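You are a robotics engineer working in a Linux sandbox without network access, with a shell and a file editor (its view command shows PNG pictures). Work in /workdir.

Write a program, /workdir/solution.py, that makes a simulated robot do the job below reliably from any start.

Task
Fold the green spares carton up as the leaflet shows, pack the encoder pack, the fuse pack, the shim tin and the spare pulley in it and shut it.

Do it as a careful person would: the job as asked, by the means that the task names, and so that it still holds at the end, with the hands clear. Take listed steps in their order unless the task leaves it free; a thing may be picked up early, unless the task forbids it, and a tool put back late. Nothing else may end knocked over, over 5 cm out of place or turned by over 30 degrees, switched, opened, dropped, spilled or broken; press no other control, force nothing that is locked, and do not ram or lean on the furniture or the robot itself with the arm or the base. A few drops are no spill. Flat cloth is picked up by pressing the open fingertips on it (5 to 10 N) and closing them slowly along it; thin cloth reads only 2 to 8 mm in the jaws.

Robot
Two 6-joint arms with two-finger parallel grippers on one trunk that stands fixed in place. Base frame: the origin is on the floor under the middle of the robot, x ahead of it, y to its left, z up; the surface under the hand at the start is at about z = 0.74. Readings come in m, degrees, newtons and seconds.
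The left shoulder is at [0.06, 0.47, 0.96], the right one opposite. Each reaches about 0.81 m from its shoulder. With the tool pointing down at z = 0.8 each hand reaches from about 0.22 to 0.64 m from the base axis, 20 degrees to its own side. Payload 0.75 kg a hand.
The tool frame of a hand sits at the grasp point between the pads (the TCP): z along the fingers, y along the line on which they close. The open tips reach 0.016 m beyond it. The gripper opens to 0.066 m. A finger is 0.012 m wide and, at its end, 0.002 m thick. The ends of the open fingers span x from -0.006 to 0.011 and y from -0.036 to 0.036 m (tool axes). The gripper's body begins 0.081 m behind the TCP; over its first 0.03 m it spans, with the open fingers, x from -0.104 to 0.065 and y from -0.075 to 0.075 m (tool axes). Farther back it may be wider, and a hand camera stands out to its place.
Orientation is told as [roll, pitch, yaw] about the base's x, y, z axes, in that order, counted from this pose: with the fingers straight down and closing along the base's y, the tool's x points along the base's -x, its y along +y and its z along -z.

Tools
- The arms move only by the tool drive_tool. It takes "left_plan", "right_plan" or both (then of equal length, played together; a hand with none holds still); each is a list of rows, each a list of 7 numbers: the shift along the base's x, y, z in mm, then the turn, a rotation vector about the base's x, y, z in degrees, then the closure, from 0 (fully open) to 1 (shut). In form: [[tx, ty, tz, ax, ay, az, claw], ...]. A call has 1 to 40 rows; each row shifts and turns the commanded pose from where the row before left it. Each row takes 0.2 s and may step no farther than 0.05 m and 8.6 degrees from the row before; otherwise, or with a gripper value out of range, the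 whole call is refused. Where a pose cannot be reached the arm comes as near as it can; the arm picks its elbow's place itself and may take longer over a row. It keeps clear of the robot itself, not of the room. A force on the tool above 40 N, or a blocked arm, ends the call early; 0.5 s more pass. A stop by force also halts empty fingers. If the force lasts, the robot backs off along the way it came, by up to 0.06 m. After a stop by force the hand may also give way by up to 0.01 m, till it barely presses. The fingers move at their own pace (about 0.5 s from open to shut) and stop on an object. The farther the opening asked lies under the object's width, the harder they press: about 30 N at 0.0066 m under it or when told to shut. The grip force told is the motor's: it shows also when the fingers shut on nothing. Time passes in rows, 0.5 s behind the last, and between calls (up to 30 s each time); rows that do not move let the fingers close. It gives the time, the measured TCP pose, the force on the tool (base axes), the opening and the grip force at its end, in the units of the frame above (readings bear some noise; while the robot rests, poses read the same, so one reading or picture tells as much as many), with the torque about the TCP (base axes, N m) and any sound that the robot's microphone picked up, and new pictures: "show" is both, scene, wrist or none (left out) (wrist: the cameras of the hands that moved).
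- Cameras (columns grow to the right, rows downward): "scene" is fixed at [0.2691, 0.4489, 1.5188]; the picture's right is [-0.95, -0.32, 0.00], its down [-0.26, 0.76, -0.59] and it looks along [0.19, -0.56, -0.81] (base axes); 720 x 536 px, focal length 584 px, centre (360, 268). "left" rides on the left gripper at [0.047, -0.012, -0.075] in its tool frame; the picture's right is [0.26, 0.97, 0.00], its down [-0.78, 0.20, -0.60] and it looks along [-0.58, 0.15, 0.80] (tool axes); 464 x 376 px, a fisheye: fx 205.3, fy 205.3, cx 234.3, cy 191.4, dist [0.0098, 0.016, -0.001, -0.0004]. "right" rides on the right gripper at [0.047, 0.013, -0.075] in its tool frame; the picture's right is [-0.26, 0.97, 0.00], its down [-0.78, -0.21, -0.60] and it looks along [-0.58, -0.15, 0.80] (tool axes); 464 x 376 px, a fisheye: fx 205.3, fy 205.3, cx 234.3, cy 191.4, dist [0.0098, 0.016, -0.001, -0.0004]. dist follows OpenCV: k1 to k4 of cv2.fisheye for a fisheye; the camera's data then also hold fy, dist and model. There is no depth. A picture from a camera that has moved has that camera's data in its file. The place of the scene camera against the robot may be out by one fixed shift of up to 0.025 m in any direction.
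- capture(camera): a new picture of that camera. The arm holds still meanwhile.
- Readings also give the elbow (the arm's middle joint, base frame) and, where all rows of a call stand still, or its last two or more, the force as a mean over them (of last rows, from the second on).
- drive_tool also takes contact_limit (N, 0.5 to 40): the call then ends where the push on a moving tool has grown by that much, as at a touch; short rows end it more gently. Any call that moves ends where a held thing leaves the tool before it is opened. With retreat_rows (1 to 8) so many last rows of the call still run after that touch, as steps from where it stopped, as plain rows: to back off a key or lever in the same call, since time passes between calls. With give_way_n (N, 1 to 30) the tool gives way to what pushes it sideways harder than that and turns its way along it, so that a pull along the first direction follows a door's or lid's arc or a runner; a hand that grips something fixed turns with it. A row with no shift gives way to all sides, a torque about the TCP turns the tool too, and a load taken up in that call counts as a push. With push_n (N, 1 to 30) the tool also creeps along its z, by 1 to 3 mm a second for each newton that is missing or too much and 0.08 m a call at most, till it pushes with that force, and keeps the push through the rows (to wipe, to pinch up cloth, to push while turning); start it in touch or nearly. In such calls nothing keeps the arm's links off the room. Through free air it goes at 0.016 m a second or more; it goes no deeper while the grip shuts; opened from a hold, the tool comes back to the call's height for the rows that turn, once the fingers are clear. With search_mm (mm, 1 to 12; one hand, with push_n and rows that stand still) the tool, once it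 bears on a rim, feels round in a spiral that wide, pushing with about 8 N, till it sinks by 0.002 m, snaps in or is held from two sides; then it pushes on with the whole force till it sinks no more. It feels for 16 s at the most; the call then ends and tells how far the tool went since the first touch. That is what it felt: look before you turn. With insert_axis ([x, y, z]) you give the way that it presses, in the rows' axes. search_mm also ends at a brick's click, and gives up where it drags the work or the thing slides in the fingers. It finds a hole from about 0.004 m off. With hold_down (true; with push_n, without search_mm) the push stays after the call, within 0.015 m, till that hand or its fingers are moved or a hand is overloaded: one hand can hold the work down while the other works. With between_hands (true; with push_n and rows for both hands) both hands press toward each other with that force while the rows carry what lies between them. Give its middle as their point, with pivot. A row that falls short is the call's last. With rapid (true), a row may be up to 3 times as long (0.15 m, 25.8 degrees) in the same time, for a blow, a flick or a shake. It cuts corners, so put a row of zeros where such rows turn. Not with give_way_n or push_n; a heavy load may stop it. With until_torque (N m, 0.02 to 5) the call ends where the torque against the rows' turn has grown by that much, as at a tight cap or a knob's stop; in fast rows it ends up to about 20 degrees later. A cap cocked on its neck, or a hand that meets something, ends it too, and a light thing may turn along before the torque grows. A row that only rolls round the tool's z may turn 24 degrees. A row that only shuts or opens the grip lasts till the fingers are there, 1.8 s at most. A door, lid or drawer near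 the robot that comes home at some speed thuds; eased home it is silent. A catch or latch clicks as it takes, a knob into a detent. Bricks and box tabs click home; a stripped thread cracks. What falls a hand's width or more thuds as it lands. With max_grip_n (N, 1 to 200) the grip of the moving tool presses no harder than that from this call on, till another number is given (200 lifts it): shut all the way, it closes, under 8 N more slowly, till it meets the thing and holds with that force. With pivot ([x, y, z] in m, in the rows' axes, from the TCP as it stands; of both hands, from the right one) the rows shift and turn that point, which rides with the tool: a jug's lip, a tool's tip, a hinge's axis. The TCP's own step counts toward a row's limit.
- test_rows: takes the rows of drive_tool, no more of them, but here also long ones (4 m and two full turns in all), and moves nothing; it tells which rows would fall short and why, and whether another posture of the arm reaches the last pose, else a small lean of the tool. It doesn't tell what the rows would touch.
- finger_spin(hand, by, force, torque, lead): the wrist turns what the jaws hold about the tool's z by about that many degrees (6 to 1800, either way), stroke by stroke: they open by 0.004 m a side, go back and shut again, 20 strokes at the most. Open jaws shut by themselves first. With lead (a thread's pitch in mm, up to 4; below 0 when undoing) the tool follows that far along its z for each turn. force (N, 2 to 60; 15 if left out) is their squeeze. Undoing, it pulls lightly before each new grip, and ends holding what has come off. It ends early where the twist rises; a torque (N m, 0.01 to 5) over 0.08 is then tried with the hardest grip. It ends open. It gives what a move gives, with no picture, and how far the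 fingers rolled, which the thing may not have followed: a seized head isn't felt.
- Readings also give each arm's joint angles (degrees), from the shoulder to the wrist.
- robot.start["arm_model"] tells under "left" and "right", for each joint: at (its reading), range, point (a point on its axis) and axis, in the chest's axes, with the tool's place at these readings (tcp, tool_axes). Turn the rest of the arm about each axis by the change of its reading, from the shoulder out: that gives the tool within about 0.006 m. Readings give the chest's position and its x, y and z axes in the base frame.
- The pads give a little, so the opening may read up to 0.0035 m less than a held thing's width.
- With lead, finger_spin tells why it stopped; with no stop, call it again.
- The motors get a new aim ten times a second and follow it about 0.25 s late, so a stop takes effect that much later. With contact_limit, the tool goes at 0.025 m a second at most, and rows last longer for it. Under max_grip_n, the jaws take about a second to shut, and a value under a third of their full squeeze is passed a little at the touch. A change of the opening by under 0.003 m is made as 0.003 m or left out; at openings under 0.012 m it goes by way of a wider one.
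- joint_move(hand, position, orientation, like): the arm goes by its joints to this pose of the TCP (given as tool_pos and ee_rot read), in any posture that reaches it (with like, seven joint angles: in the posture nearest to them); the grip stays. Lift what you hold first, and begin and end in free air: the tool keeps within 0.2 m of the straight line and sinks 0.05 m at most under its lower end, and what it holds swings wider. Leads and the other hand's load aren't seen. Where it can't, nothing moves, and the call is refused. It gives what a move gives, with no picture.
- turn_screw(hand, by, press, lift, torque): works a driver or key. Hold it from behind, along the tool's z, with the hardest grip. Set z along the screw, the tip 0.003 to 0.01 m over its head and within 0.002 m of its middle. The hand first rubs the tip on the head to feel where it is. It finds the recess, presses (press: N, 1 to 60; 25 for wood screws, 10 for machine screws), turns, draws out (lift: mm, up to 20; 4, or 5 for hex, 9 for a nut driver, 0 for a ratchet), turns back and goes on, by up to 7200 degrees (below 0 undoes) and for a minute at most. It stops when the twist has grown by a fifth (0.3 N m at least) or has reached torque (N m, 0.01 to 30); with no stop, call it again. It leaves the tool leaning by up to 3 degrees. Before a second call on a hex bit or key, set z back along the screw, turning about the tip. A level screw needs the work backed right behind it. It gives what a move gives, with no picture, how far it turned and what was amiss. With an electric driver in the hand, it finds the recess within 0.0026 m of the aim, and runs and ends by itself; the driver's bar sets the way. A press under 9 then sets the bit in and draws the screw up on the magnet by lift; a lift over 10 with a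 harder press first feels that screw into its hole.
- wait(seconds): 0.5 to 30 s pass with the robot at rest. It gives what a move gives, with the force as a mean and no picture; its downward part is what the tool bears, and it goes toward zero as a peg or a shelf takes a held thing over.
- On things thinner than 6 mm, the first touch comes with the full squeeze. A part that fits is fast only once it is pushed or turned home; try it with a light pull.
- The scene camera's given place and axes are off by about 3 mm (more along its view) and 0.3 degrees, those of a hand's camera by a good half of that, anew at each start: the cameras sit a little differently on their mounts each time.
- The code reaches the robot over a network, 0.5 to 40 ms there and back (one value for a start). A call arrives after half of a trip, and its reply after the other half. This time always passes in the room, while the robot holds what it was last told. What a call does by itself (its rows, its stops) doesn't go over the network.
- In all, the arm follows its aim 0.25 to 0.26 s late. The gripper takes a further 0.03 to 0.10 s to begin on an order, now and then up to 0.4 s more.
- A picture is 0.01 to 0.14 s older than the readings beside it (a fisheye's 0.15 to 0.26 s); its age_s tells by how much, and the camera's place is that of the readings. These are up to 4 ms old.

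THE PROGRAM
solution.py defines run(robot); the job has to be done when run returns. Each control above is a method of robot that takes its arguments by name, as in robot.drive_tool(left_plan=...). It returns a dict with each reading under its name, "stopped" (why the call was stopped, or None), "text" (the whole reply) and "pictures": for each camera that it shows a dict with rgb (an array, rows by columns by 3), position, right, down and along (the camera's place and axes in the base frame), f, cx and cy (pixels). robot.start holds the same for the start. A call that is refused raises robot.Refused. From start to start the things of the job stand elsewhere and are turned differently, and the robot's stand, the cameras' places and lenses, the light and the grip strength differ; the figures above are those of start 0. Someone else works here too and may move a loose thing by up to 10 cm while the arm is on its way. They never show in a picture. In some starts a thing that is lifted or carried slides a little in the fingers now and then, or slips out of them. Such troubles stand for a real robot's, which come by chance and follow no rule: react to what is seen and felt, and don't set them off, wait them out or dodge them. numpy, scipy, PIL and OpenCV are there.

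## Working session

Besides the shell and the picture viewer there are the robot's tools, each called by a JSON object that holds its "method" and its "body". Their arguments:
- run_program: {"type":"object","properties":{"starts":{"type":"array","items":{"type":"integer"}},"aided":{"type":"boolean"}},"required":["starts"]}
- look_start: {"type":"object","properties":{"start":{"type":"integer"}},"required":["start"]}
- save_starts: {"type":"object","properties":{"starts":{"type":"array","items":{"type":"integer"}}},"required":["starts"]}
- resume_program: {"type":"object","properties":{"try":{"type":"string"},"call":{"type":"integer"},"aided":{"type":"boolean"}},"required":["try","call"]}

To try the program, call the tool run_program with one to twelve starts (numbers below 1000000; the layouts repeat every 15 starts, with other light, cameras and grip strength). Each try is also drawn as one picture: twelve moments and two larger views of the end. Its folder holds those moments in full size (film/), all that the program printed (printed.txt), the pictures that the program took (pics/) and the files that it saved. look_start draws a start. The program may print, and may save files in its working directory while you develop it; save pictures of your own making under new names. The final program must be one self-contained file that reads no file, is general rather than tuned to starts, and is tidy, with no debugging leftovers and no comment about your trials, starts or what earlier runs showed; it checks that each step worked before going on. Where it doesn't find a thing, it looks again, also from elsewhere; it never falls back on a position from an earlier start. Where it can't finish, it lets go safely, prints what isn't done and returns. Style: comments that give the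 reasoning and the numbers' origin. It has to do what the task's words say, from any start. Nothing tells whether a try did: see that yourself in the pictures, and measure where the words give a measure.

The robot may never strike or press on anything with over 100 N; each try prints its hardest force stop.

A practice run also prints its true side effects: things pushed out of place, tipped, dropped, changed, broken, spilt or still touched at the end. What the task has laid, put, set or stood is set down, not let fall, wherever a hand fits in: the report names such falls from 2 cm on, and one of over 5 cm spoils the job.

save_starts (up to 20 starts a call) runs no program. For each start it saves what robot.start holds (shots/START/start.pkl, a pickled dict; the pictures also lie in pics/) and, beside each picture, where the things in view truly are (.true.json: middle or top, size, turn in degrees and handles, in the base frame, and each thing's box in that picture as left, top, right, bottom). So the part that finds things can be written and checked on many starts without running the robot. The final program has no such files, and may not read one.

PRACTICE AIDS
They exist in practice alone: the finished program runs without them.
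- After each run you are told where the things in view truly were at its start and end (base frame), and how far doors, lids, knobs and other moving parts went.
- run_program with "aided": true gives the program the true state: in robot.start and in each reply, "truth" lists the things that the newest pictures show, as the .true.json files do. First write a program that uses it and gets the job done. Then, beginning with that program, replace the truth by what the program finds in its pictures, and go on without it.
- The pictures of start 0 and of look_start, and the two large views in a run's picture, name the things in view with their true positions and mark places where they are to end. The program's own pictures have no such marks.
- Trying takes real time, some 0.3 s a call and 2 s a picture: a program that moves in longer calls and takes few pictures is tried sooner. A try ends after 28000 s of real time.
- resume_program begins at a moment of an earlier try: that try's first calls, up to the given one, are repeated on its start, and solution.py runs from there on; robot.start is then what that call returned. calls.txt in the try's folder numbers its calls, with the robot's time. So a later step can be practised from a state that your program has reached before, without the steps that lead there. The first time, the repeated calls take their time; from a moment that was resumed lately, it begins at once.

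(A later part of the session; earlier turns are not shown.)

```bash
cd /workdir; cat src/e_table.py
```

```text
# ---------------------------------------------------------------- laying the table out

# Places for the left fingertips to look down from (x, y, lean away from the robot). From the
# first the two cameras see all but what the fingers hide; the others look behind them.
LOOKOUTS = [(350, 190, 0), (470, 110, 10), (330, 290, 0), (480, 250, 15), (280, 110, 0)]
LOOKOUT_HEIGHT = 240  # over the tallest thing on the table, the 210 mm roller


def anchor(carton, views):
    """A view only tells where the carton is from that hand, whose yaw may be 4 degrees out. The
    line between the two hands is known better, so all is moved to where they need least fixing."""
    k = [0, 1, 5]
    levers = [np.array([[1, 0, -y], [0, 1, x], [0, 0, 1]])
              for x, y in (np.radians(view.tcp[:2] - carton.pose[:2]) for view in views)]
    by = np.linalg.lstsq(np.vstack([A / view.trust[k, None] for A, view in zip(levers, views)]),
                         np.concatenate([((view.guess - view.fix) / view.trust)[k] for view in views]), rcond=None)[0]
    carton.pose += by
    for A, view in zip(levers, views):
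        view.fix[k] += A @ by


def survey(bot, wanted=(), unsure=()):
    """Looks down with both hands till the carton and the wanted items have been seen."""
    missing, carton = set(wanted), None
    for x, y, lean in LOOKOUTS:
        bot.use(1)
        for arm in bot.arms:
            arm.tip = BETWEEN
        bot.glide(*([To((*arm.at[:2], max(arm.at[2], LOOKOUT_HEIGHT - 60))),
                     To((x, y * arm.side, LOOKOUT_HEIGHT), ry(-lean), OPEN)] for arm in bot.arms))
        views = [bot.view(arm) for arm in bot.arms]
        for arm, view in zip(bot.arms, views):
            if not arm.mount.any():
                arm.mount = mount_error(view, arm.pose[1], arm.opening)
                view.mount = arm.pose[1] @ arm.mount
        guess = (carton or bot.carton or Carton((400, 0, 0))).copy()
        if carton is None:
            search(guess, views, (120, 120, 42) if bot.carton and (x, y, lean) == LOOKOUTS[0] else (144, 204, 90))
        shown = []
        for view in views:
            # From across the carton, a flap that lies looks like one that stands.
            judged = {name: unsure[name] for name in unsure if not (shown and name.startswith('left'))}
            found = locate(carton or guess, view, (3, 3, 1) if carton else (30, 30, 10), judged)
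            if found is None:
                view.fix = view.guess
            else:
                carton = bot.carton = found
                shown.append(view)
        if len(shown) == 2:
            anchor(carton, shown)
        for arm, view in zip(bot.arms, views):
            arm.fix = view.fix
            missing -= set(bot.table.take_in(view, arm.side))
        bot.table.note_tall()
        if carton and not missing:
            return
    raise Trouble('not found: ' + ', '.join(sorted(missing) + ['the carton'] * (carton is None)))


# Where the carton is folded (x, y, yaw), and the room that it and the hands need there: toward the
# robot, away from it, to the right and to the left. Both arms reach all of its front there.
TO_FOLD = (395, 0, 0), 145, 215, 185, 185


# Outermost points of a hand's body in tool axes: the rail's ends and both cameras.
BODY = np.array([(x, y, -78) for x in (-15, 25) for y in (-75, 75)]
                + [(x, y, z) for x, z in ((66, -72), (66, -105), (-105, -90), (-105, -140)) for y in (-28, 28)])


def within_reach(arm, at, R):
    """Whether a hand can stand there, 25 mm short of its full reach, with its body over the
    trays and clear of the robot's platform (x < 172, up to 90 mm over the table)."""
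    p, tool = arm.as_read(V(*at), R)
    q = inverse(arm.shoulder, p, tool, V(-50 * arm.side, 20, 80, 0, 80, 0))
    body = p + BODY @ tool.T - TABLE * UP
    return (in_range(q) and 40 < q[2] < 165 and q[1] < 62 and 15 < q[4] and abs(q[5]) < 160
            and body[:, 2].min() > 35 and np.all((body[:, 0] > 185) | (body[:, 2] > 102)))


Grasp = namedtuple('Grasp', 'arm name yaw lean width')
GRASP_HEIGHT = 5  # of the fingertips over an item's foot
CARRIED = GRASP_HEIGHT + 40  # over the trays' rims
ITEM_GRIP = 8     # N: many times an item's weight, and light on the card packs
PACKING_LEAN = -12  # keeps the hand's cameras off the open lid


def choose_grasp(bot, name, to_pack):
    """The most upright grasp that has room for the fingers, across the narrow side if it can be.
    To go in the carton it has to be across that side and at the packing lean, or it is None."""
    pose, (length, width, _) = bot.table.items[name], ITEMS[name]
    room, options = room_round(bot.table.taken(but=name)), []
    for arm in bot.arms:
        for by in range(0, 360, 90 if length > width else 15):
            yaw, span = wrap(pose[2] + by), length if by % 180 else width
            fingers = pose[:2] + np.outer((1, -1), rz(yaw)[:2, 1]) * (span / 2 + 15)
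            tight = max(0, 20 - room[cell(fingers)].min())
            cost = abs(yaw + 20 * arm.side) / 60 + 4 * (span > width) + tight + 6 * (arm.side * pose[1] < 0)
            if abs(yaw) < 150 and (not to_pack or span == width and tight < 10):
                options += [(cost + abs(lean) / 8, Grasp(arm, name, yaw, lean, span))
                            for lean in ([PACKING_LEAN] if to_pack else range(-36, 37, 12))]
    for _, grasp in sorted(options, key=lambda option: option[0]):
        if all(within_reach(grasp.arm, (*pose[:2], z), rz(grasp.yaw) @ ry(grasp.lean)) for z in (GRASP_HEIGHT, 80)):
            return grasp
    if not to_pack:
        raise Trouble(f'the {name} is out of reach')
    return None


def over(xy, z, yaw, lean, width=None):
    """Fingers that lean reach a little past the item's middle, so that their pads lie on it."""
    return To(V(*xy[:2], z) - rz(yaw)[:, 0] * 7 * sind(lean), rz(yaw) @ ry(lean), width)


def transfer(bot, arm, to, height=110):
    """Brings an empty hand to a place by way of a height that clears the open carton's walls."""
    there = V(*to.at)
    bot.glide(**bot.way(arm, [To((*arm.at[:2], max(arm.at[2], height))),
                              To((*there[:2], max(there[2], height)), to.R, to.width), to]))


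def pick_up(bot, name, to_pack=False):
    """Takes an item in the fingers, looking at it from close by first. Returns the grasp."""
    bot.use(1)
    for _ in range(4):
        pose, grasp = bot.table.items[name], choose_grasp(bot, name, to_pack) or choose_grasp(bot, name, False)
        arm, _, yaw, lean, width = grasp
        arm.tip = BETWEEN
        transfer(bot, arm, over(pose, 60, yaw, lean, OPEN))
        view = bot.view(arm)
        seen = find_item(view, colours(view), name, pose, 140)
        if seen is None:
            survey(bot, [name])
            continue
        turned = wrap(seen[2] - pose[2], 180) if 'pack' in name else 0
        bot.table.items[name] = seen
        if norm(seen[:2] - pose[:2]) < 22 and abs(turned) < 15:
            break
    else:
        raise Trouble(f'the {name} is not where it was seen')
    arm.fix, yaw = view.fix, yaw + turned
    bot.glide(**bot.way(arm, [over(seen, 27, yaw, lean, min(OPEN, width + 22))]), within=2)
    bot.move(**bot.way(arm, [over(seen, GRASP_HEIGHT, yaw, lean)]), step=8, rest=1)
    if arm.at[2] > GRASP_HEIGHT + 7:
        raise Trouble(f'the fingers do not get down beside the {name}')
    bot.move(**bot.way(arm, [To(width=0)]), rest=4, max_grip_n=ITEM_GRIP)
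    arm.load = grasp._replace(yaw=yaw)
    check_held(arm.load)
    return arm.load


def is_held(grasp):
    return grasp.width - 6 < grasp.arm.opening < grasp.width + 4  # the pads give by up to 3.5 mm


def check_held(grasp):
    if not is_held(grasp):
        raise Trouble(f'the {grasp.name} is not in the fingers')


def set_down(bot, grasp, xy, yaw, floor, gap):
    """Lowers the held item on to a surface and lets go by `gap` only when it stands there."""
    arm = grasp.arm
    bot.glide(**bot.way(arm, [over(xy, floor + GRASP_HEIGHT + 24, yaw, grasp.lean)]), within=2, step=15)
    check_held(grasp)
    down = over(xy, floor + GRASP_HEIGHT - 1, yaw, grasp.lean)
    down.force = -2 * UP
    bot.move(**bot.way(arm, [down]), step=6, rest=2)
    if arm.at[2] > down.at[2] + 10:
        raise Trouble(f'the {grasp.name} does not get down')
    bot.move(**bot.way(arm, [To(width=min(OPEN, arm.opening + gap))]), rest=2, max_grip_n=200)
    arm.load = None
    bot.move(**bot.way(arm, [To(arm.at + 25 * arm.as_true(*arm.goal)[1][:, 2])]), step=10)


def kept_clear(bot):
    """The lane that the hands work in and all that the blank sweeps on its way there."""
    taken = (abs(MAP[..., 1] - bot.place[1]) < 200).astype('u1')
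    for share in np.linspace(0, 1, 8):
        pose = bot.carton.pose + share * (bot.place - bot.carton.pose)
        for panel in PANELS.values():
            paint(taken, pose[:2] + np.array(panel.outline) @ rz(pose[2])[:2, :2].T)
    return taken


def in_the_way(bot, name):
    return room_round(kept_clear(bot))[cell(bot.table.items[name])] < 35


def lay_aside(bot, grasp):
    """Puts the held item on the nearest free spot from which it can be packed, square to the robot."""
    arm, name, pose = grasp.arm, grasp.name, bot.table.items[grasp.name]
    lane, room = room_round(kept_clear(bot)), room_round(bot.table.taken(but=name) | (1 - bot.table.seen))
    x, y = MAP[::6, ::6, 0], MAP[::6, ::6, 1]
    cost = norm(MAP[::6, ::6] - pose[:2]) + 20 * np.maximum(0, 65 - room[::6, ::6])
    inward, headroom = arm.shoulder[:2] - MAP[::6, ::6], room_round(bot.table.tall)
    forearm = MAP[::6, ::6] + 130 * inward / norm(inward)[..., None]  # so far it is under the roller's top
    cost += 20 * np.maximum(0, np.maximum(120 - headroom[::6, ::6], 80 - headroom[cell(forearm)]))
    cost[(lane[::6, ::6] < 48) | (x < bot.table.edge() + 50) | (y * arm.side < 0) | (abs(y) > 360)] = np.inf
    square_on = 0 if grasp.width == ITEMS[name][1] else 90
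    yaw = grasp.yaw - wrap(grasp.yaw - square_on, 180) if 'pack' in name else grasp.yaw
    spots = MAP[::6, ::6].reshape(-1, 2)[np.argsort(cost, None)[:np.isfinite(cost).sum()]]
    spot, yaw = next(((s, w) for s in spots for w in (yaw, grasp.yaw)
                      if within_reach(arm, (*s, GRASP_HEIGHT), rz(w) @ ry(grasp.lean))
                      and all(within_reach(arm, (s[0] + off, s[1], z), ry(PACKING_LEAN))
                              for off in (-8, 20) for z in (GRASP_HEIGHT, 80))),
                     (pose[:2], grasp.yaw))
    try:
        way = [over(pose, CARRIED, grasp.yaw, grasp.lean), over(spot, CARRIED, yaw, grasp.lean)]
        bot.glide(**bot.way(arm, way), step=22)
        set_down(bot, grasp, spot, yaw, 0, 18)
    finally:
        if arm.load and is_held(grasp):  # something is in the arm's way there
            paint(bot.table.tall, footprint(V(*spot, 0), (20, 20, 0)))
    bot.table.items[name] = V(*spot, pose[2] + yaw - grasp.yaw)
    if in_the_way(bot, name):
        raise Trouble(f'there is no free spot for the {name}')


def make_room(bot):
    """Lays aside the items that lie where the carton is to be folded. Someone may move one
    meanwhile, so it ends with a look that finds none there."""
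    for _ in range(4):
        survey(bot, ITEMS)
        if bot.place is None:
            bot.place = bot.table.station(*TO_FOLD)
        names = [name for name in ITEMS if in_the_way(bot, name)]
        if not names:
            return
        for name in names:
            lay_aside(bot, pick_up(bot, name))
    raise Trouble('the items do not stay aside')


# ---------------------------------------------------------------- holding the carton

SLANT = rx(-45)             # near hand: the lower finger can slide under a flap
PRESS = rx(30) @ rz(-90)    # far hand: both fingertips down, the body out of the way
SIDES = ['left side', 'right side']
ASTRAY = 36                 # so far the work may push the blank before it is slid back


def press_down(bot, at, force, width=None, R=None):
    """Sets the far fingertips on card that lies on the table, wherever they meet it."""
    arm = bot.far
    bot.glide(far=[To(V(*at) + 9 * UP, R, width)], within=2.5)
    bot.move(far=[To(at, force=-6 * UP)], step=5, rest=1)
    for _ in range(3):
        here = arm.at
        arm.settle()
        bot.move(far=[To(force=-force * UP)], rest=1)
        if here[2] - arm.at[2] < 2:
            break
    if abs(arm.at[2] - at[2]) > 9:
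        raise Trouble('the holding fingers do not rest on the card')
    bot.holder = Holder(arm, force, force / 2)


def hover(bot, u, v, look=True, yaw=0, width=OPEN):
    """Brings the far hand over the place it is to hold. While the carton lies tilted on a finger
    it cannot be measured, and the hand's last fix for this attitude is used."""
    arm = bot.far
    arm.tip = BETWEEN
    way = [To((u, v - 10, 90), rz(yaw) @ PRESS, OPEN), To((u, v, 35 if width == OPEN else 55))]
    if look:
        bot.approach(arm, way)
        arm.hold_fix = arm.fix
    else:
        arm.fix = arm.hold_fix
        bot.glide(far=way)
    bot.move(far=[To(width=width)])


def hold(bot, u, v, force=14, **how):
    """The far hand presses the carton on the table."""
    hover(bot, u, v, **how)
    press_down(bot, (u, v, CARD), force)


def let_go(bot, height=90):
    """The holder takes its force off before it rises, so that it doesn't drag the carton."""
    if bot.holder:
        bot.holder, here = None, bot.far.at
        bot.far.settle()
        bot.move(far=[To(here)] + [To(width=30), To(), To()] * (bot.far.width == 0) + [To(here + 9 * UP)], step=3)
        bot.glide(far=[To(V(*here[:2], height) - V(0, 10, 0))])


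def park(bot, arm):
    """The way up and out to an arm's own side of the place, clear of the open lid."""
    f, arm.tip = arm.frame, BETWEEN
    there = f.axes.T @ (V(bot.place[0], bot.place[1] + arm.side * 200, TABLE + 150) - f.origin)
    return [To((*arm.at[:2], max(arm.at[2], 110))), To(there, f.axes.T @ rx(-30 * arm.side) @ f.mirror, OPEN)]


def work_from(bot, side):
    """Makes the hand on that side the near one, with both hands out of each other's way."""
    let_go(bot)
    bot.use(side, on_carton=True)
    bot.glide(park(bot, bot.near), park(bot, bot.far))


def slide(bot, pose):
    """Slides the blank to a pose; fingertips grip the card better than the table does. It takes
    both hands, for it pivots under one. Between raised sides they stand one behind the other."""
    flat = max(bot.carton.angles[name] for name in SIDES) < 5
    lid_y = bot.carton.pose[1] + 100 * sind(bot.carton.pose[2])  # the nearer hand reaches back there
    for side in (1, -1):
        bot.use(side, on_carton=True)
        spot = (0, -85) if flat else (0 if side * lid_y > 0 else 100, -35)
        yaw = 10 - side * bot.carton.pose[2] / 2  # the wrist is near the end of its roll
        hold(bot, *spot, 9, yaw=yaw, width=OPEN if flat else 30)  # open fingers would land on the ears
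    arms, old, new = (bot.near, bot.far), bot.near.frame, Frame(pose, bot.side)
    R = old.axes.T @ new.axes
    ends = [To(old.axes.T @ (new.origin - old.origin) + R @ arm.at, R @ arm.as_true(*arm.goal)[1]) for arm in arms]
    for arm, end in zip(arms, ends):
        end.force = 3 * (end.at - arm.at) / max(norm(end.at - arm.at), 10) - 9 * UP
    for _ in range(3):
        bot.move(*([end] for end in ends), step=10, swing=3, rest=1)
        short = [(end.at - arm.at) * [1, 1, 0] for arm, end in zip(arms, ends)]
        if norm(short).max() < 4:
            break
        for arm, end, gap in zip(arms, ends, short):
            end.force[:2] = np.clip(end.force + 0.7 * arm.spring() @ gap, -8, 8)[:2]
    bot.carton.pose, bot.holder = pose.copy(), None
    bot.use(bot.side, on_carton=True)
    bot.move(*([To(arm.at), To(arm.at + 12 * UP)] for arm in arms), step=4)
    bot.glide(*([To(arm.at + 60 * UP)] for arm in arms))
    bot.look(bot.far)


def lay_out(bot, within=12):
    """Slides the blank to its place unless it is seen within so many mm of it, and a quarter as many degrees."""
    side = bot.side
    for _ in range(4):
        if norm(bot.carton.pose[:2] - bot.place[:2]) < within and abs(bot.carton.pose[2]) < within / 4:
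            return
        work_from(bot, 1)
        slide(bot, bot.place)
        work_from(bot, side)
    raise Trouble('the blank does not slide into place')
```

```bash
cd /workdir; cat src/f_front.py src/g_back.py
```

```text
# ---------------------------------------------------------------- folding: sides and front

# Card springs back: a crease keeps some 0.6 of the angle it was held at, and takes about ten
# seconds to get there. So each is folded past its right angle, as far as it goes, and held.
DWELL = 9
# A slanted fingertip meets the table at a height of 3 +- 2 mm, and jams if it is pushed along it.
SKIM = 6


def check_fold(bot, name, expected, least):
    bot.carton.angles[name] = expected
    bot.look(bot.near, unsure={name: (0, expected + 20)})
    if bot.carton.angles[name] < least:
        raise Trouble(f'the {name} stands at {bot.carton.angles[name]:.0f} degrees only')


# A finger's edges, from the middle of its tip's inner edge, for a hand that points down.
FINGER = np.array([(x, y, z) for z in np.arange(0, 70, 2.) for x in (-5 - 0.206 * z, 0, 5 + 0.305 * z)
                   for y in (0.07 * z, 2 + min(0.412 * z, 30))])


def touch(name, angles, u, v, R, fingers=(1,)):
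    """Where a fingertip is when the finger (1 the near one, -1 the other) just touches a panel's
    outer face, the tip being over the point (u, v) of the flat blank; and the way to push."""
    Q, t = placed(angles)[name]
    points = np.vstack([FINGER * [1, side, 1] for side in fingers]) @ R.T @ Q + [u, v, 0]
    flat = [i for i in family(name) if NAMES[i] == name or NAMES[i] not in angles]
    on = np.isin(panel_at(points[:, :2]), flat)
    return Q @ V(u, v, -points[on, 2].max()) + t, Q[:, 2]


def round_u(angle, radius, hinge=91.5):
    """A point on the left side's swing, the way out from its hinge and the way on."""
    out = V(0, cosd(angle), sind(angle))
    return V(0, hinge, CARD / 2) + radius * out, out, np.cross((1, 0, 0), out)


def prise_up(bot):
    """No finger gets under flat card, and friction on a flap's edge is too weak to crease it.
    So the far flap is pinned and the whole blank lifted by its near edge: the long lever creases
    the far flap, and the near finger ends under the near one."""
    arm = bot.near
    hover(bot, 0, -104)
    arm.tip = LOWER
    bot.approach(arm, [To((0, 150, 80), SLANT, OPEN), To((0, 146, 22))], moved=False)
    slant_fix = arm.fix
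    bot.approach(arm, [To((0, 146, 22), rx(-10))], moved=False)  # nearly upright, the tip keeps the edge
    press_down(bot, (0, -104, CARD), 14)  # after the looks: a flap that is bent already tilts the blank
    edge = V(0, 135.3, 0)
    bot.glide([To(edge + (0, 8, 7))], within=2)
    bot.move([To(edge + (0, 8, -1), force=-UP), To(edge + (0, 3, -1), force=-UP)], step=4)
    away = arm.frame.axes.T @ (arm.pose[0] - arm.shoulder) * [1, 1, 0]
    away *= 1.2 / norm(away)  # pushing along the arm, where it is stiff

    def poke(angle):
        at, out, on = round_u(angle, 135.3 + 91.5, -91.5)  # the blank turns about the far crease
        return To(at, force=away - 8 * out + on)

    def lift(angle):
        at, _, on = round_u(angle, 214, -91.5)
        return To(at, force=on)

    bot.move([To(edge, force=away + (0, -8, -3))], step=4, rest=1)
    bot.move([poke(a) for a in (0, 0.5, 1, 2, 3, 5, 8, 12, 16, 20, 24, 28)], step=8)
    if arm.at[1] < poke(28).at[1] - 13:  # in free air, this push takes it 17 mm on
        raise Trouble('the fingertip has slipped over the edge')
    bot.wait(4)
    bot.move([poke(a) for a in (24, 20, 16, 12)] + [To(poke(12).at), To(round_u(12, 245, -91.5)[0])], step=12)
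    arm.fix = slant_fix
    bot.glide([To((0, 155, 25), SLANT), To((0, 146, 12))], step=15)
    bot.move([To((0, 141, SKIM)), To((0, 123, SKIM))] + [lift(a) for a in (10, 20, 30, 36, 42)], step=12)
    bot.wait(5)
    bot.move([lift(a) for a in (30, 20, 10)] + [To((0, 123, SKIM))], step=15)
    let_go(bot, 50)
    bot.carton.angles[f'{bot.far.name} side'] = 16
    hold(bot, 0, -15, look=False)


def fold_side(bot):
    lay_out(bot, ASTRAY)
    arm, name = bot.near, bot.mine('side')
    if bot.carton.angles[name] < 10:
        prise_up(bot)
    else:
        hold(bot, 0, -15)
        arm.tip = LOWER
        bot.approach(arm, [To((0, 150, 80), SLANT, OPEN), To((0, 146, 22))], unsure={name: (0, 105)})
        bot.glide([To((0, 143, 9))], within=2)
        bot.move([To((0, 139, SKIM - 1)), To((0, 125, SKIM))], step=6)

    def push(angle, force=0):
        at, _, on = round_u(angle, 33)  # 11 mm under the edge, so that the tip stays on the card
        return To(at, force=force * on)

    bot.move([push(a, 4) for a in np.linspace(15, 110, 7)], step=10, rest=2)
    bot.carton.angles[name] = 110
    bot.look(arm, unsure={name: (80, 130)})
    bot.servo([push(125, 4), push(137, 5), push(145, 7), push(152, 8)], again=1)
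    bot.wait(DWELL + 2)
    bot.move([push(a) for a in range(140, 60, -15)] + [To((0, 120, 30))], step=10)
    bot.glide([To((0, 140, 70))])
    ears = [bot.mine('front ear'), bot.mine('back ear')]
    bot.carton.angles.update({name: 95, ears[0]: -42, ears[1]: -42})  # the base has bent the ears out
    bot.look(arm, unsure={name: (0, 105), ears[0]: (-55, 5), ears[1]: (-55, 5)})
    if bot.carton.angles[name] < 85:
        raise Trouble(f'the {name} has not stayed up')
    # A side that leans in would dig its ear into the base: the inner finger draws it out a little.
    bot.glide([To((0, 130, 60), rx(-12))])
    bot.move([To((0, 130, 16)), To((0, 168, 16), force=(0, 1, 0)), To((0, 150, 16)), To((0, 150, 60))], step=10)
    bot.carton.angles[name] -= 12


def sweep_ear(bot, name, push, top):
    """`push` gives the hand's place for an angle of the ear, a force and a standoff."""
    def start(up):
        return push(bot.carton.angles[name], back=14, up=up)

    known = bot.carton.angles[name]
    way = [To(start(up).at, start(up).R, max(start(up).width, 40)) for up in (75, 46)]  # shut, it sees little
    bot.approach(bot.near, way, unsure={name: (known - 12, known + 12)})
    bot.glide([start(40)], within=2.5)
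    bot.move([start(0)], step=12)
    bot.move([push(a, 1.5) for a in np.arange(bot.carton.angles[name], top - 10, 15)], step=10, swing=8)
    bot.servo([push(top, 1.5)], again=1)
    bot.wait(DWELL)
    bot.move([push(a) for a in np.arange(top - 15, 80, -15)] + [push(75, back=7)], step=12, swing=8)
    bot.glide([push(75, back=7, up=58)], step=20)


def fold_front_ear(bot):
    """The ear is taken in the fork of the fingers and pushed low down, by a finger that leans
    back and rolls with it. Pushed at its top, it would bend the side with it."""
    lay_out(bot, ASTRAY)
    hold(bot, 24, -44)
    bot.near.tip = BETWEEN

    def push(angle, force=0, back=0, up=0):
        along, width = V(-cosd(angle), -sind(angle), 0), np.interp(angle, (10, 45), (48, 28))
        R = turn(along * np.clip(angle / 7, 0, 16)) @ rz(min(0.75 * angle, 92))
        angles = {'left side': bot.carton.angles[bot.mine('side')], 'left front ear': angle}
        at, on = touch('left front ear', angles, -99, 103, R)
        return To(at - back * on + up * UP - R[:, 1] * width / 2, R, width, force * on)

    sweep_ear(bot, bot.mine('front ear'), push, 133)  # to spring back to 80 and lie against the wall
    check_fold(bot, bot.mine('front ear'), 80, 68)


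def raise_front_wall(bot):
    """The far hand lifts the carton by its side, for the near finger to get under the front."""
    lay_out(bot, ASTRAY)
    near, far, R = bot.near, bot.far, rx(-48)
    aside = rz(-18) @ R  # keeps the camera off the robot's platform
    near.tip, far.tip = LOWER, BETWEEN
    side = bot.carton.angles[f'{far.name} side']

    def pinch(lift, radius=24, width=0):
        tilt = ry(lift / 4.2)  # the carton rocks on its lid's end, 240 mm off: 4.2 mm to the degree
        at = V(200, 0, 0) + tilt @ V(-235, -91.5 - radius * cosd(side), 1.5 + radius * sind(side))
        return To(at, tilt @ rx(90 - side + min(lift / 3, 6)), width)

    under = V(-140, 65, SKIM + 2)  # 23 mm in: in the air the carton turns with the far hand's error
    bot.approach(far, [pinch(0, 95, 33), pinch(0, 62, 33)])
    bot.approach(near, [To(under + (0, 37, 90), aside, OPEN), To(under + (0, 35, 22))], moved=False)
    bot.glide([To(under + (0, 33, 8))], [pinch(0, 52, 33)], within=2)
    bot.move(far=[pinch(0, width=33), pinch(0)], step=15, rest=3, max_grip_n=20)
    bot.move(far=[pinch(28)], step=10, rest=1)
    bot.move([To(under + (0, 32, 2)), To(under)], step=10)
    bot.move(far=[pinch(2), pinch(2, width=33)], step=12, rest=2, max_grip_n=200)
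    bot.move(far=[pinch(0, 80, 33)], step=15)
    hold(bot, 60, -25, 15, look=False)
    bot.look(near, unsure={'front wall': (0, bot.carton.angles['front wall'] + 32)})

    def push(angle, force=3.5):
        out, on = V(-cosd(angle), 0, sind(angle)), V(sind(angle), 0, cosd(angle))
        at = V(-61.5 - 12, 72, 1.5 - 12) + 72 * out - 1.5 * on
        return To(at, rz(min(0, (angle - 60) * 0.4)) @ R, force=force * on)

    bot.move([push(a) for a in (20, 30, 45, 60)], step=10)
    bot.servo([push(a) for a in (75, 86, 88)])  # past 90 it would shut the sides out
    bot.wait(DWELL)
    bot.move([push(a, 0) for a in (80, 65, 50, 42)], step=12)
    bot.glide([To(push(42).at + (0, 40, 25))], step=20)
    check_fold(bot, 'front wall', 52, 40)


def square_sides(bot):
    """A crease rests anywhere in a band of 13 degrees, and the work on ears and front leaves
    the sides at its outer end. The inner wall cannot be rolled over them then. So both hands
    nudge them upright, which also keeps the carton in its place."""
    flip = V(1, -1, 1)

    def both(*way):
        return way, [To(to.at * flip, to.R * np.outer(flip, flip), OPEN, to.force * flip) for to in way]

    def push(angle, force=0, back=0, up=0):
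        at, _, on = round_u(angle, 33)
        return To(at - (back + CARD / 2) * on + up * UP, SLANT, OPEN, force * on)

    bot.near.tip, bot.far.tip = LOWER, LOWER * flip
    for arm, way in zip((bot.near, bot.far), both(push(75, back=25, up=60), push(75, back=25, up=10))):
        bot.approach(arm, way, moved=arm is bot.near)
    bot.glide(*both(push(75, back=6)), within=2.5)
    bot.move(*both(push(75), push(88, 1.5), push(98, 3)), step=4, rest=4)
    bot.move(*both(push(88), push(75, back=8)), step=5)
    bot.glide(*both(push(75, back=20, up=50)))


SPRUNG_BACK = {'front wall': 51, 'wall top': 20, 'inner wall': 30}  # if the tabs do not hold
PINCHED_AT = 56  # v of a tab


def roll_inner_wall(bot):
    """One finger rolls the inner wall over; the other comes down outside the front wall.
    Returns the force that keeps them down."""
    arm, v, R = bot.near, PINCHED_AT, rz(90)
    bot.carton.angles.update({'left side': 89, 'right side': 89})
    hold(bot, 60, -25, 15)
    start = bot.carton.angles['front wall']
    bent = bot.carton.angles['wall top'] + bot.carton.angles['inner wall']  # if it has sprung back out
    rest, arm.tip = start + bent, BETWEEN

    def roll(angle, force=0, drag=0, back=0):
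        """`angle` is the sum of the three creases."""
        front = np.interp(angle, (rest, 90 + 1.6 * bent), (start, 90))
        top = min(angle - front, 92)
        at, on = touch('inner wall', {'front wall': front, 'wall top': top, 'inner wall': angle - front - top},
                       -141 - max(0, 90 - angle) / 5, v, R, (-1,))
        width = 24 if angle < 85 else 56  # narrow near the robot's platform
        force = force * min(1, (angle - rest) / 40) * on + drag * np.cross((0, -1, 0), on)
        return To(at - back * on - (width / 2, 0, 0), R, width, force)

    def sink(u, z, width, force):
        """`u` is the inner finger's. The wall's end gets past it in jaws over 47 mm wide, so they narrow first."""
        return To((u - width / 2, v, z), R, width, (2, 0, -force))

    first = roll(rest, back=7 + bent / 4)
    bot.approach(arm, [To(first.at + (0, 20, 55), R, first.width), To(first.at + (0, 0, 30))])
    bot.glide([first], within=2)
    bot.carton.angles.update(SPRUNG_BACK)
    bot.move([roll(a, 2.5) for a in np.r_[rest, np.arange(rest + 10, 82, 10)]], step=12)
    rolls = (88, 3), (100, 5), (120, 6), (140, 6), (160, 6), (178, 7, 1), (195, 8, 2), (208, 8, 3)
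    extra = bot.servo([roll(*r) for r in rolls if r[0] > rest + 5])
    sinks = (-39, 29, 42, 6), (-33, 24, 37, 6), (-28, 19, 37, 6), (-25, 14, 37, 6), (-25, 9, 37, 4), (-27, 6, 36, 3)
    return bot.servo([sink(*s) for s in sinks], extra, (0, 0, 1))


def press_tabs_home(bot):
    """With the wall still pinched, the far hand presses on its top; the tabs click into their
    slots as the pinch opens."""
    near, far = bot.near, bot.far
    let_go(bot)
    bot.carton.angles.update({'left side': 90, 'right side': 90, 'left front ear': 90, 'right front ear': 90,
                              'front wall': 90, 'wall top': 75, 'inner wall': 105})
    bot.approach(far, [To((-56, -60, 80), rx(20), OPEN)])
    bot.glide(far=[To((-56, -60, 55), width=0)], within=2)
    bot.move(far=[To((-56, -60, 46), force=-f * UP) for f in (4, 4, 12, 20, 26)], step=4, rest=2)
    bot.move([To(width=20)], rest=3)
    here = far.at
    bot.move(far=[To(here), To(here + 10 * UP)], step=5)
    bot.glide([To(near.at + 70 * UP)], [To((-56, -90, 100), width=OPEN)], step=20)
    if not bot.clicked:
        bot.carton.angles.update(SPRUNG_BACK)
        raise Trouble('the tabs have not clicked')


def lock_front(bot):
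    lay_out(bot, ASTRAY)
    arm = bot.near
    if bot.carton.angles['front wall'] < 78:
        bot.clicked = False
        square_sides(bot)
        press = roll_inner_wall(bot)
        foot = To((arm.at[0] - 14, PINCHED_AT, 5), width=0, force=press)
    else:  # after a mishap, with the inner wall jammed on the base or already home
        arm.tip, foot = BETWEEN, To((-58, PINCHED_AT, 6), width=0)
        bot.carton.angles.update({'wall top': 80, 'inner wall': 100})
        bot.approach(arm, [To((-58, PINCHED_AT, 105), rz(90), 40), To((-58, PINCHED_AT, 75))])
        bot.glide([To((-58, PINCHED_AT, 54))], within=2)
        bot.move([To(foot.at)], step=8)
    bot.pinch(arm, [foot], 'double wall')  # at its foot, the jaws bring the tabs over their slots
    if arm.at[2] > 16:
        raise Trouble('the inner wall has slipped past the finger')
    bot.carton.pose[:2] += arm.frame.axes[:2, 0] * (arm.at[0] + 63 - arm.opening / 2)
    bot.use(bot.side, on_carton=True)
    press_tabs_home(bot)
    bot.carton.angles.update({'wall top': 90, 'inner wall': 90})
    check_fold(bot, 'front wall', 90, 82)


# ---------------------------------------------------------------- folding: back and lid

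# The lid is too far off to be worked on from the back. So the carton is drawn in for its wings,
# and turned across, its lid to the left arm, for all that hinges the other way. These are its
# poses and the room needed there, as in TO_FOLD. A slanted finger clears a tray 80 mm from its tip.
FOR_WING = {1: ((345, 0, 0), 80, 205, 130, 205), -1: ((345, 0, 0), 80, 205, 205, 130)}
ACROSS = (385, -110, 90), 105, 105, 80, 320
TO_PACK = (345, 0, 0), 80, 100, 130, 130
TO_SHUT = (385, -25, 90), 105, 105, 120, 200
HANGING = rz(-90)  # the hands as they hang, seen from the carton that stands across
FLAPS = dict.fromkeys(('left wing', 'right wing', 'tuck'), 90)
AT_WING = rz(20) @ SLANT  # turned in, the hand stays clear of the trays


def fold_back_ear(bot):
    """It has to stay nearly square, or the rising back wall jams under it."""
    lay_out(bot, ASTRAY)
    R = rx(-15)
    hold(bot, -2, -35, width=24)
    bot.near.tip = BETWEEN

    def push(angle, force=0, back=0, up=0):
        at, on = touch('left back ear', {'left side': 90, 'left back ear': angle}, 94, 116, R, (1, -1))
        return To(at - back * on + up * UP, R, 0, force * on)

    sweep_ear(bot, bot.mine('back ear'), push, 159)  # of which it keeps 0.6
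    check_fold(bot, bot.mine('back ear'), 92, 86)


def grip_front(bot, v=0, lean=12):
    """The far hand pinches the locked front wall, above anything that lies in the carton."""
    arm, R = bot.far, rx(lean) @ HANGING
    arm.tip = BETWEEN
    tip = V(-58, v, 28 if bot.table.packed or v else 18)
    bot.approach(arm, [To(tip + R[:, 2] * 85, R, 36), To(tip + R[:, 2] * 50)])
    bot.glide(far=[To(tip + R[:, 2] * (54 - tip[2]) / R[2, 2])], within=2)
    bot.pinch(arm, [To(tip), To(width=0)], 'front wall')
    bot.holder = Holder(arm, 4, 12)


def carry(bot, where):
    """Drags the carton to a pose by its front wall, and keeps hold of it."""
    arm, pose = bot.far, bot.table.station(*where)
    grip_front(bot)
    old, new = arm.frame, Frame(pose, bot.side)
    Q, here, R = old.axes.T @ new.axes, arm.at, arm.as_true(*arm.goal)[1]
    there = old.axes.T @ (new.origin - old.origin) + Q @ here
    bot.carton.pose = pose
    bot.move(far=[To(here + 4 * UP), To(there + 4 * UP, Q @ R), To(there, force=-4 * UP)], step=12, swing=4, rest=2)
    pose[:2] += (old.axes @ (arm.at - there))[:2]
    bot.holder = Holder(arm, 4, 12)
    bot.use(bot.side, on_carton=True)


def bring(bot, where):
    """Carries the carton to a pose unless it is seen to stand there."""
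    for _ in range(3):
        off = bot.carton.pose - bot.table.station(*where)
        if norm(off[:2]) < 15 and abs(off[2]) < 7:
            return
        carry(bot, where)
        let_go(bot)
        bot.look(bot.far)
        bot.glide(far=park(bot, bot.far))
    raise Trouble('the carton does not go where it is carried')


def lift_lid(bot, push, top):
    """Bends the back wall's crease, which has the longer lever, and lets it down again."""
    start = bot.carton.angles['back wall']
    bot.move([push(a, 1) for a in np.arange(start + 5, top - 5, 8)], step=12)
    bot.servo([push(top, 1)], again=1)
    bot.wait(DWELL)
    bot.move([push(a, 0) for a in np.linspace(top - 6, top / 2, 8)], step=12)


def float_lid(bot):
    """Leaves the lid off the table, so that a finger gets under its flaps."""
    near, far, under = bot.near, bot.far, V(175, 108, SKIM + 1)
    carry(bot, FOR_WING[bot.side])
    near.tip, R = LOWER, far.as_true(*far.goal)[1]
    bot.move(far=[To(width=20)], rest=1)  # in the fingers it stands askew
    bot.approach(near, [To(under + (-12, 45, 85), AT_WING, OPEN), To(under + (-10, 40, 20))])
    here = far.at
    bot.glide([To(under + (-10, 32, 6))], within=2)
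    bot.move(far=[To(here, width=0), To(), To(), To(here + 20 * UP, ry(-5) @ R)], step=10, rest=1)
    bot.move([To(under + (-8, 24, 1)), To(under)], step=10)
    bot.move(far=[To(here, R, force=-6 * UP)], step=10, rest=1)
    bot.holder = Holder(far, 6, 12)

    def push(angle, force):
        at, on = touch('left wing', {'back wall': angle}, *under[:2], AT_WING)
        return To(V(*at[:2], max(at[2], SKIM)), force=3 * force * on)

    lift_lid(bot, push, 54)
    bot.move([push(14, 0), To(under), To(under + (-10, 35, 6))], step=12)
    let_go(bot)
    bot.glide([To(under + (-10, 40, 20)), To(under + (-60, 40, 60))])  # the base has to be in view, too
    check_fold(bot, 'back wall', 14, 6)
    bot.glide(far=park(bot, far))


def lower_lid(bot, spot, R, slope):
    """The far hand takes the floating lid down along its arc to a known slope."""
    arm, width = bot.far, 50
    arm.tip, lead = BETWEEN, abs(R[0, 1]) * width / 2  # the finger that meets the lid first

    def on_slope(angle, up=0):
        Q, t = placed({'back wall': angle})['lid']
        return To(Q @ V(spot[0] + lead, spot[1], CARD) + t + (-lead, 0, up), R, width)

    start = max(slope, bot.carton.angles['back wall'])
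    bot.approach(arm, [on_slope(start, 80), on_slope(start, 25)], moved=False)
    bot.move(far=[on_slope(a) for a in np.linspace(start, slope, 3)], step=10)


# A flap of the lid: where the near finger lies under it (u, v), that hand's attitude and opening,
# the force that bends it there and how far; and where, how and how hard the far hand pins the lid.
Flap = namedtuple('Flap', 'name spot R width force top pin pin_R pin_force')
WING_FOLD = Flap('left wing', (162, 111), AT_WING, OPEN, 7, 162, (140, -15), PRESS, 14)
TUCK_FOLD = Flap('tuck', (244, 0), HANGING @ rx(-42), 40, 9, 112, (170, 0), HANGING @ PRESS, 20)


def fold_flap(bot, flap):
    """The near finger goes under a flap while the lid floats, and folds it once the lid is pinned."""
    out, axis = flap.R[:, 2] * [1, 1, 0] / norm(flap.R[:2, 2]), V(*PANELS[flap.name].axis, 0)
    bot.near.tip = BETWEEN + (0, flap.width / 2, 0)

    def outside(by, z):
        return To(V(*flap.spot, z) + by * out, flap.R, flap.width)

    def push(angle, share=1):
        at, on = touch(flap.name, {flap.name: angle}, *flap.spot, flap.R)
        return To(V(*at[:2], max(at[2], SKIM)), force=share * flap.force * on)

    bot.approach(bot.near, [outside(52, 85), outside(48, 22)])
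    lower_lid(bot, flap.pin, flap.pin_R, np.degrees(21 / (flap.spot[0] - 61.5)))  # 21 mm under the flap
    bot.glide([outside(26, 11)], within=2)
    bot.move([outside(16, SKIM + 1), outside(0, SKIM)], step=8)
    if (bot.near.at - outside(0, SKIM).at) @ out > 7:
        raise Trouble(f'the finger does not get under the {flap.name}')
    press_down(bot, (*flap.pin, CARD), flap.pin_force)
    bot.move([push(a) for a in (15, 30, 45, 60)], step=10, rest=1)
    # The push takes up the play in the wrist, which moves the fingertip by up to 10 mm.
    name, floating = flap.name.replace('left', bot.near.name), bot.carton.angles['back wall']
    bot.carton.angles.update({'back wall': 0, name: 60})
    with suppress(Trouble):
        bot.look(bot.near, moved=False, unsure={name: (25, 90)})
    bot.carton.angles['back wall'] = floating
    angles, extra = [60, *range(75, flap.top - 5, 18), flap.top, flap.top], np.zeros(3)
    for before, angle in zip(angles, angles[1:]):  # unturned, the extra force would pull the tip off the edge
        extra = bot.servo([push(angle)], turn(axis * (angle - before)) @ extra)
    bot.wait(DWELL)
    bot.move([push(a, 0) for a in np.linspace(flap.top - 12, flap.top / 2, 6)], step=10)
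    bot.glide([To(push(flap.top / 2).at + 110 * flap.R[:, 2] * [0.4, 0.4, 1])], step=20)
    bot.holder, here = None, bot.far.at
    bot.move(far=[To(here), To(here + (-1, 0, 15)), To(here + (-6, 0, 45))], step=6)
    bot.glide(far=park(bot, bot.far))


def fold_wing(bot):
    """It is left leaning in by some 6 degrees, and will go inside the wall by itself."""
    if bot.carton.angles['back wall'] < 6:
        float_lid(bot)
    bring(bot, FOR_WING[bot.side])
    fold_flap(bot, WING_FOLD)
    bot.glide([To((135, 75, 90), rz(10) @ rx(-18))])
    check_fold(bot, bot.mine('wing'), 97, 90)


def fold_tuck(bot):
    """It is left some 20 degrees short of square: its spring against the front wall is what
    keeps the lid shut."""
    bring(bot, ACROSS)
    fold_flap(bot, TUCK_FOLD)
    bot.glide([To((255, 0, 90), HANGING @ rx(-15), OPEN)])
    check_fold(bot, 'tuck', 68, 55)


def raise_back_wall(bot):
    arm, R = bot.near, HANGING @ SLANT
    grip_front(bot)
    arm.tip = LOWER

    def push(angle, force):
        at, on = touch('lid', dict(FLAPS, **{'back wall': angle}), 203, 0, R)
        return To(V(*at[:2], max(at[2], SKIM)), R, OPEN, 2.5 * force * on)

    def beside(up):
        return To(push(bot.carton.angles['back wall'] - 7, 0).at + (38, 0, up), R, OPEN)

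    bot.approach(arm, [beside(85), beside(25)], unsure={'back wall': (0, 60)})
    bot.move([beside(3), push(bot.carton.angles['back wall'] - 7, 0)], step=10)
    lift_lid(bot, push, 97)
    bot.glide([To(arm.at + (55, 0, 48))], step=20)  # along the fingers, or the upper one catches the tuck
    check_fold(bot, 'back wall', 48, 35)
```

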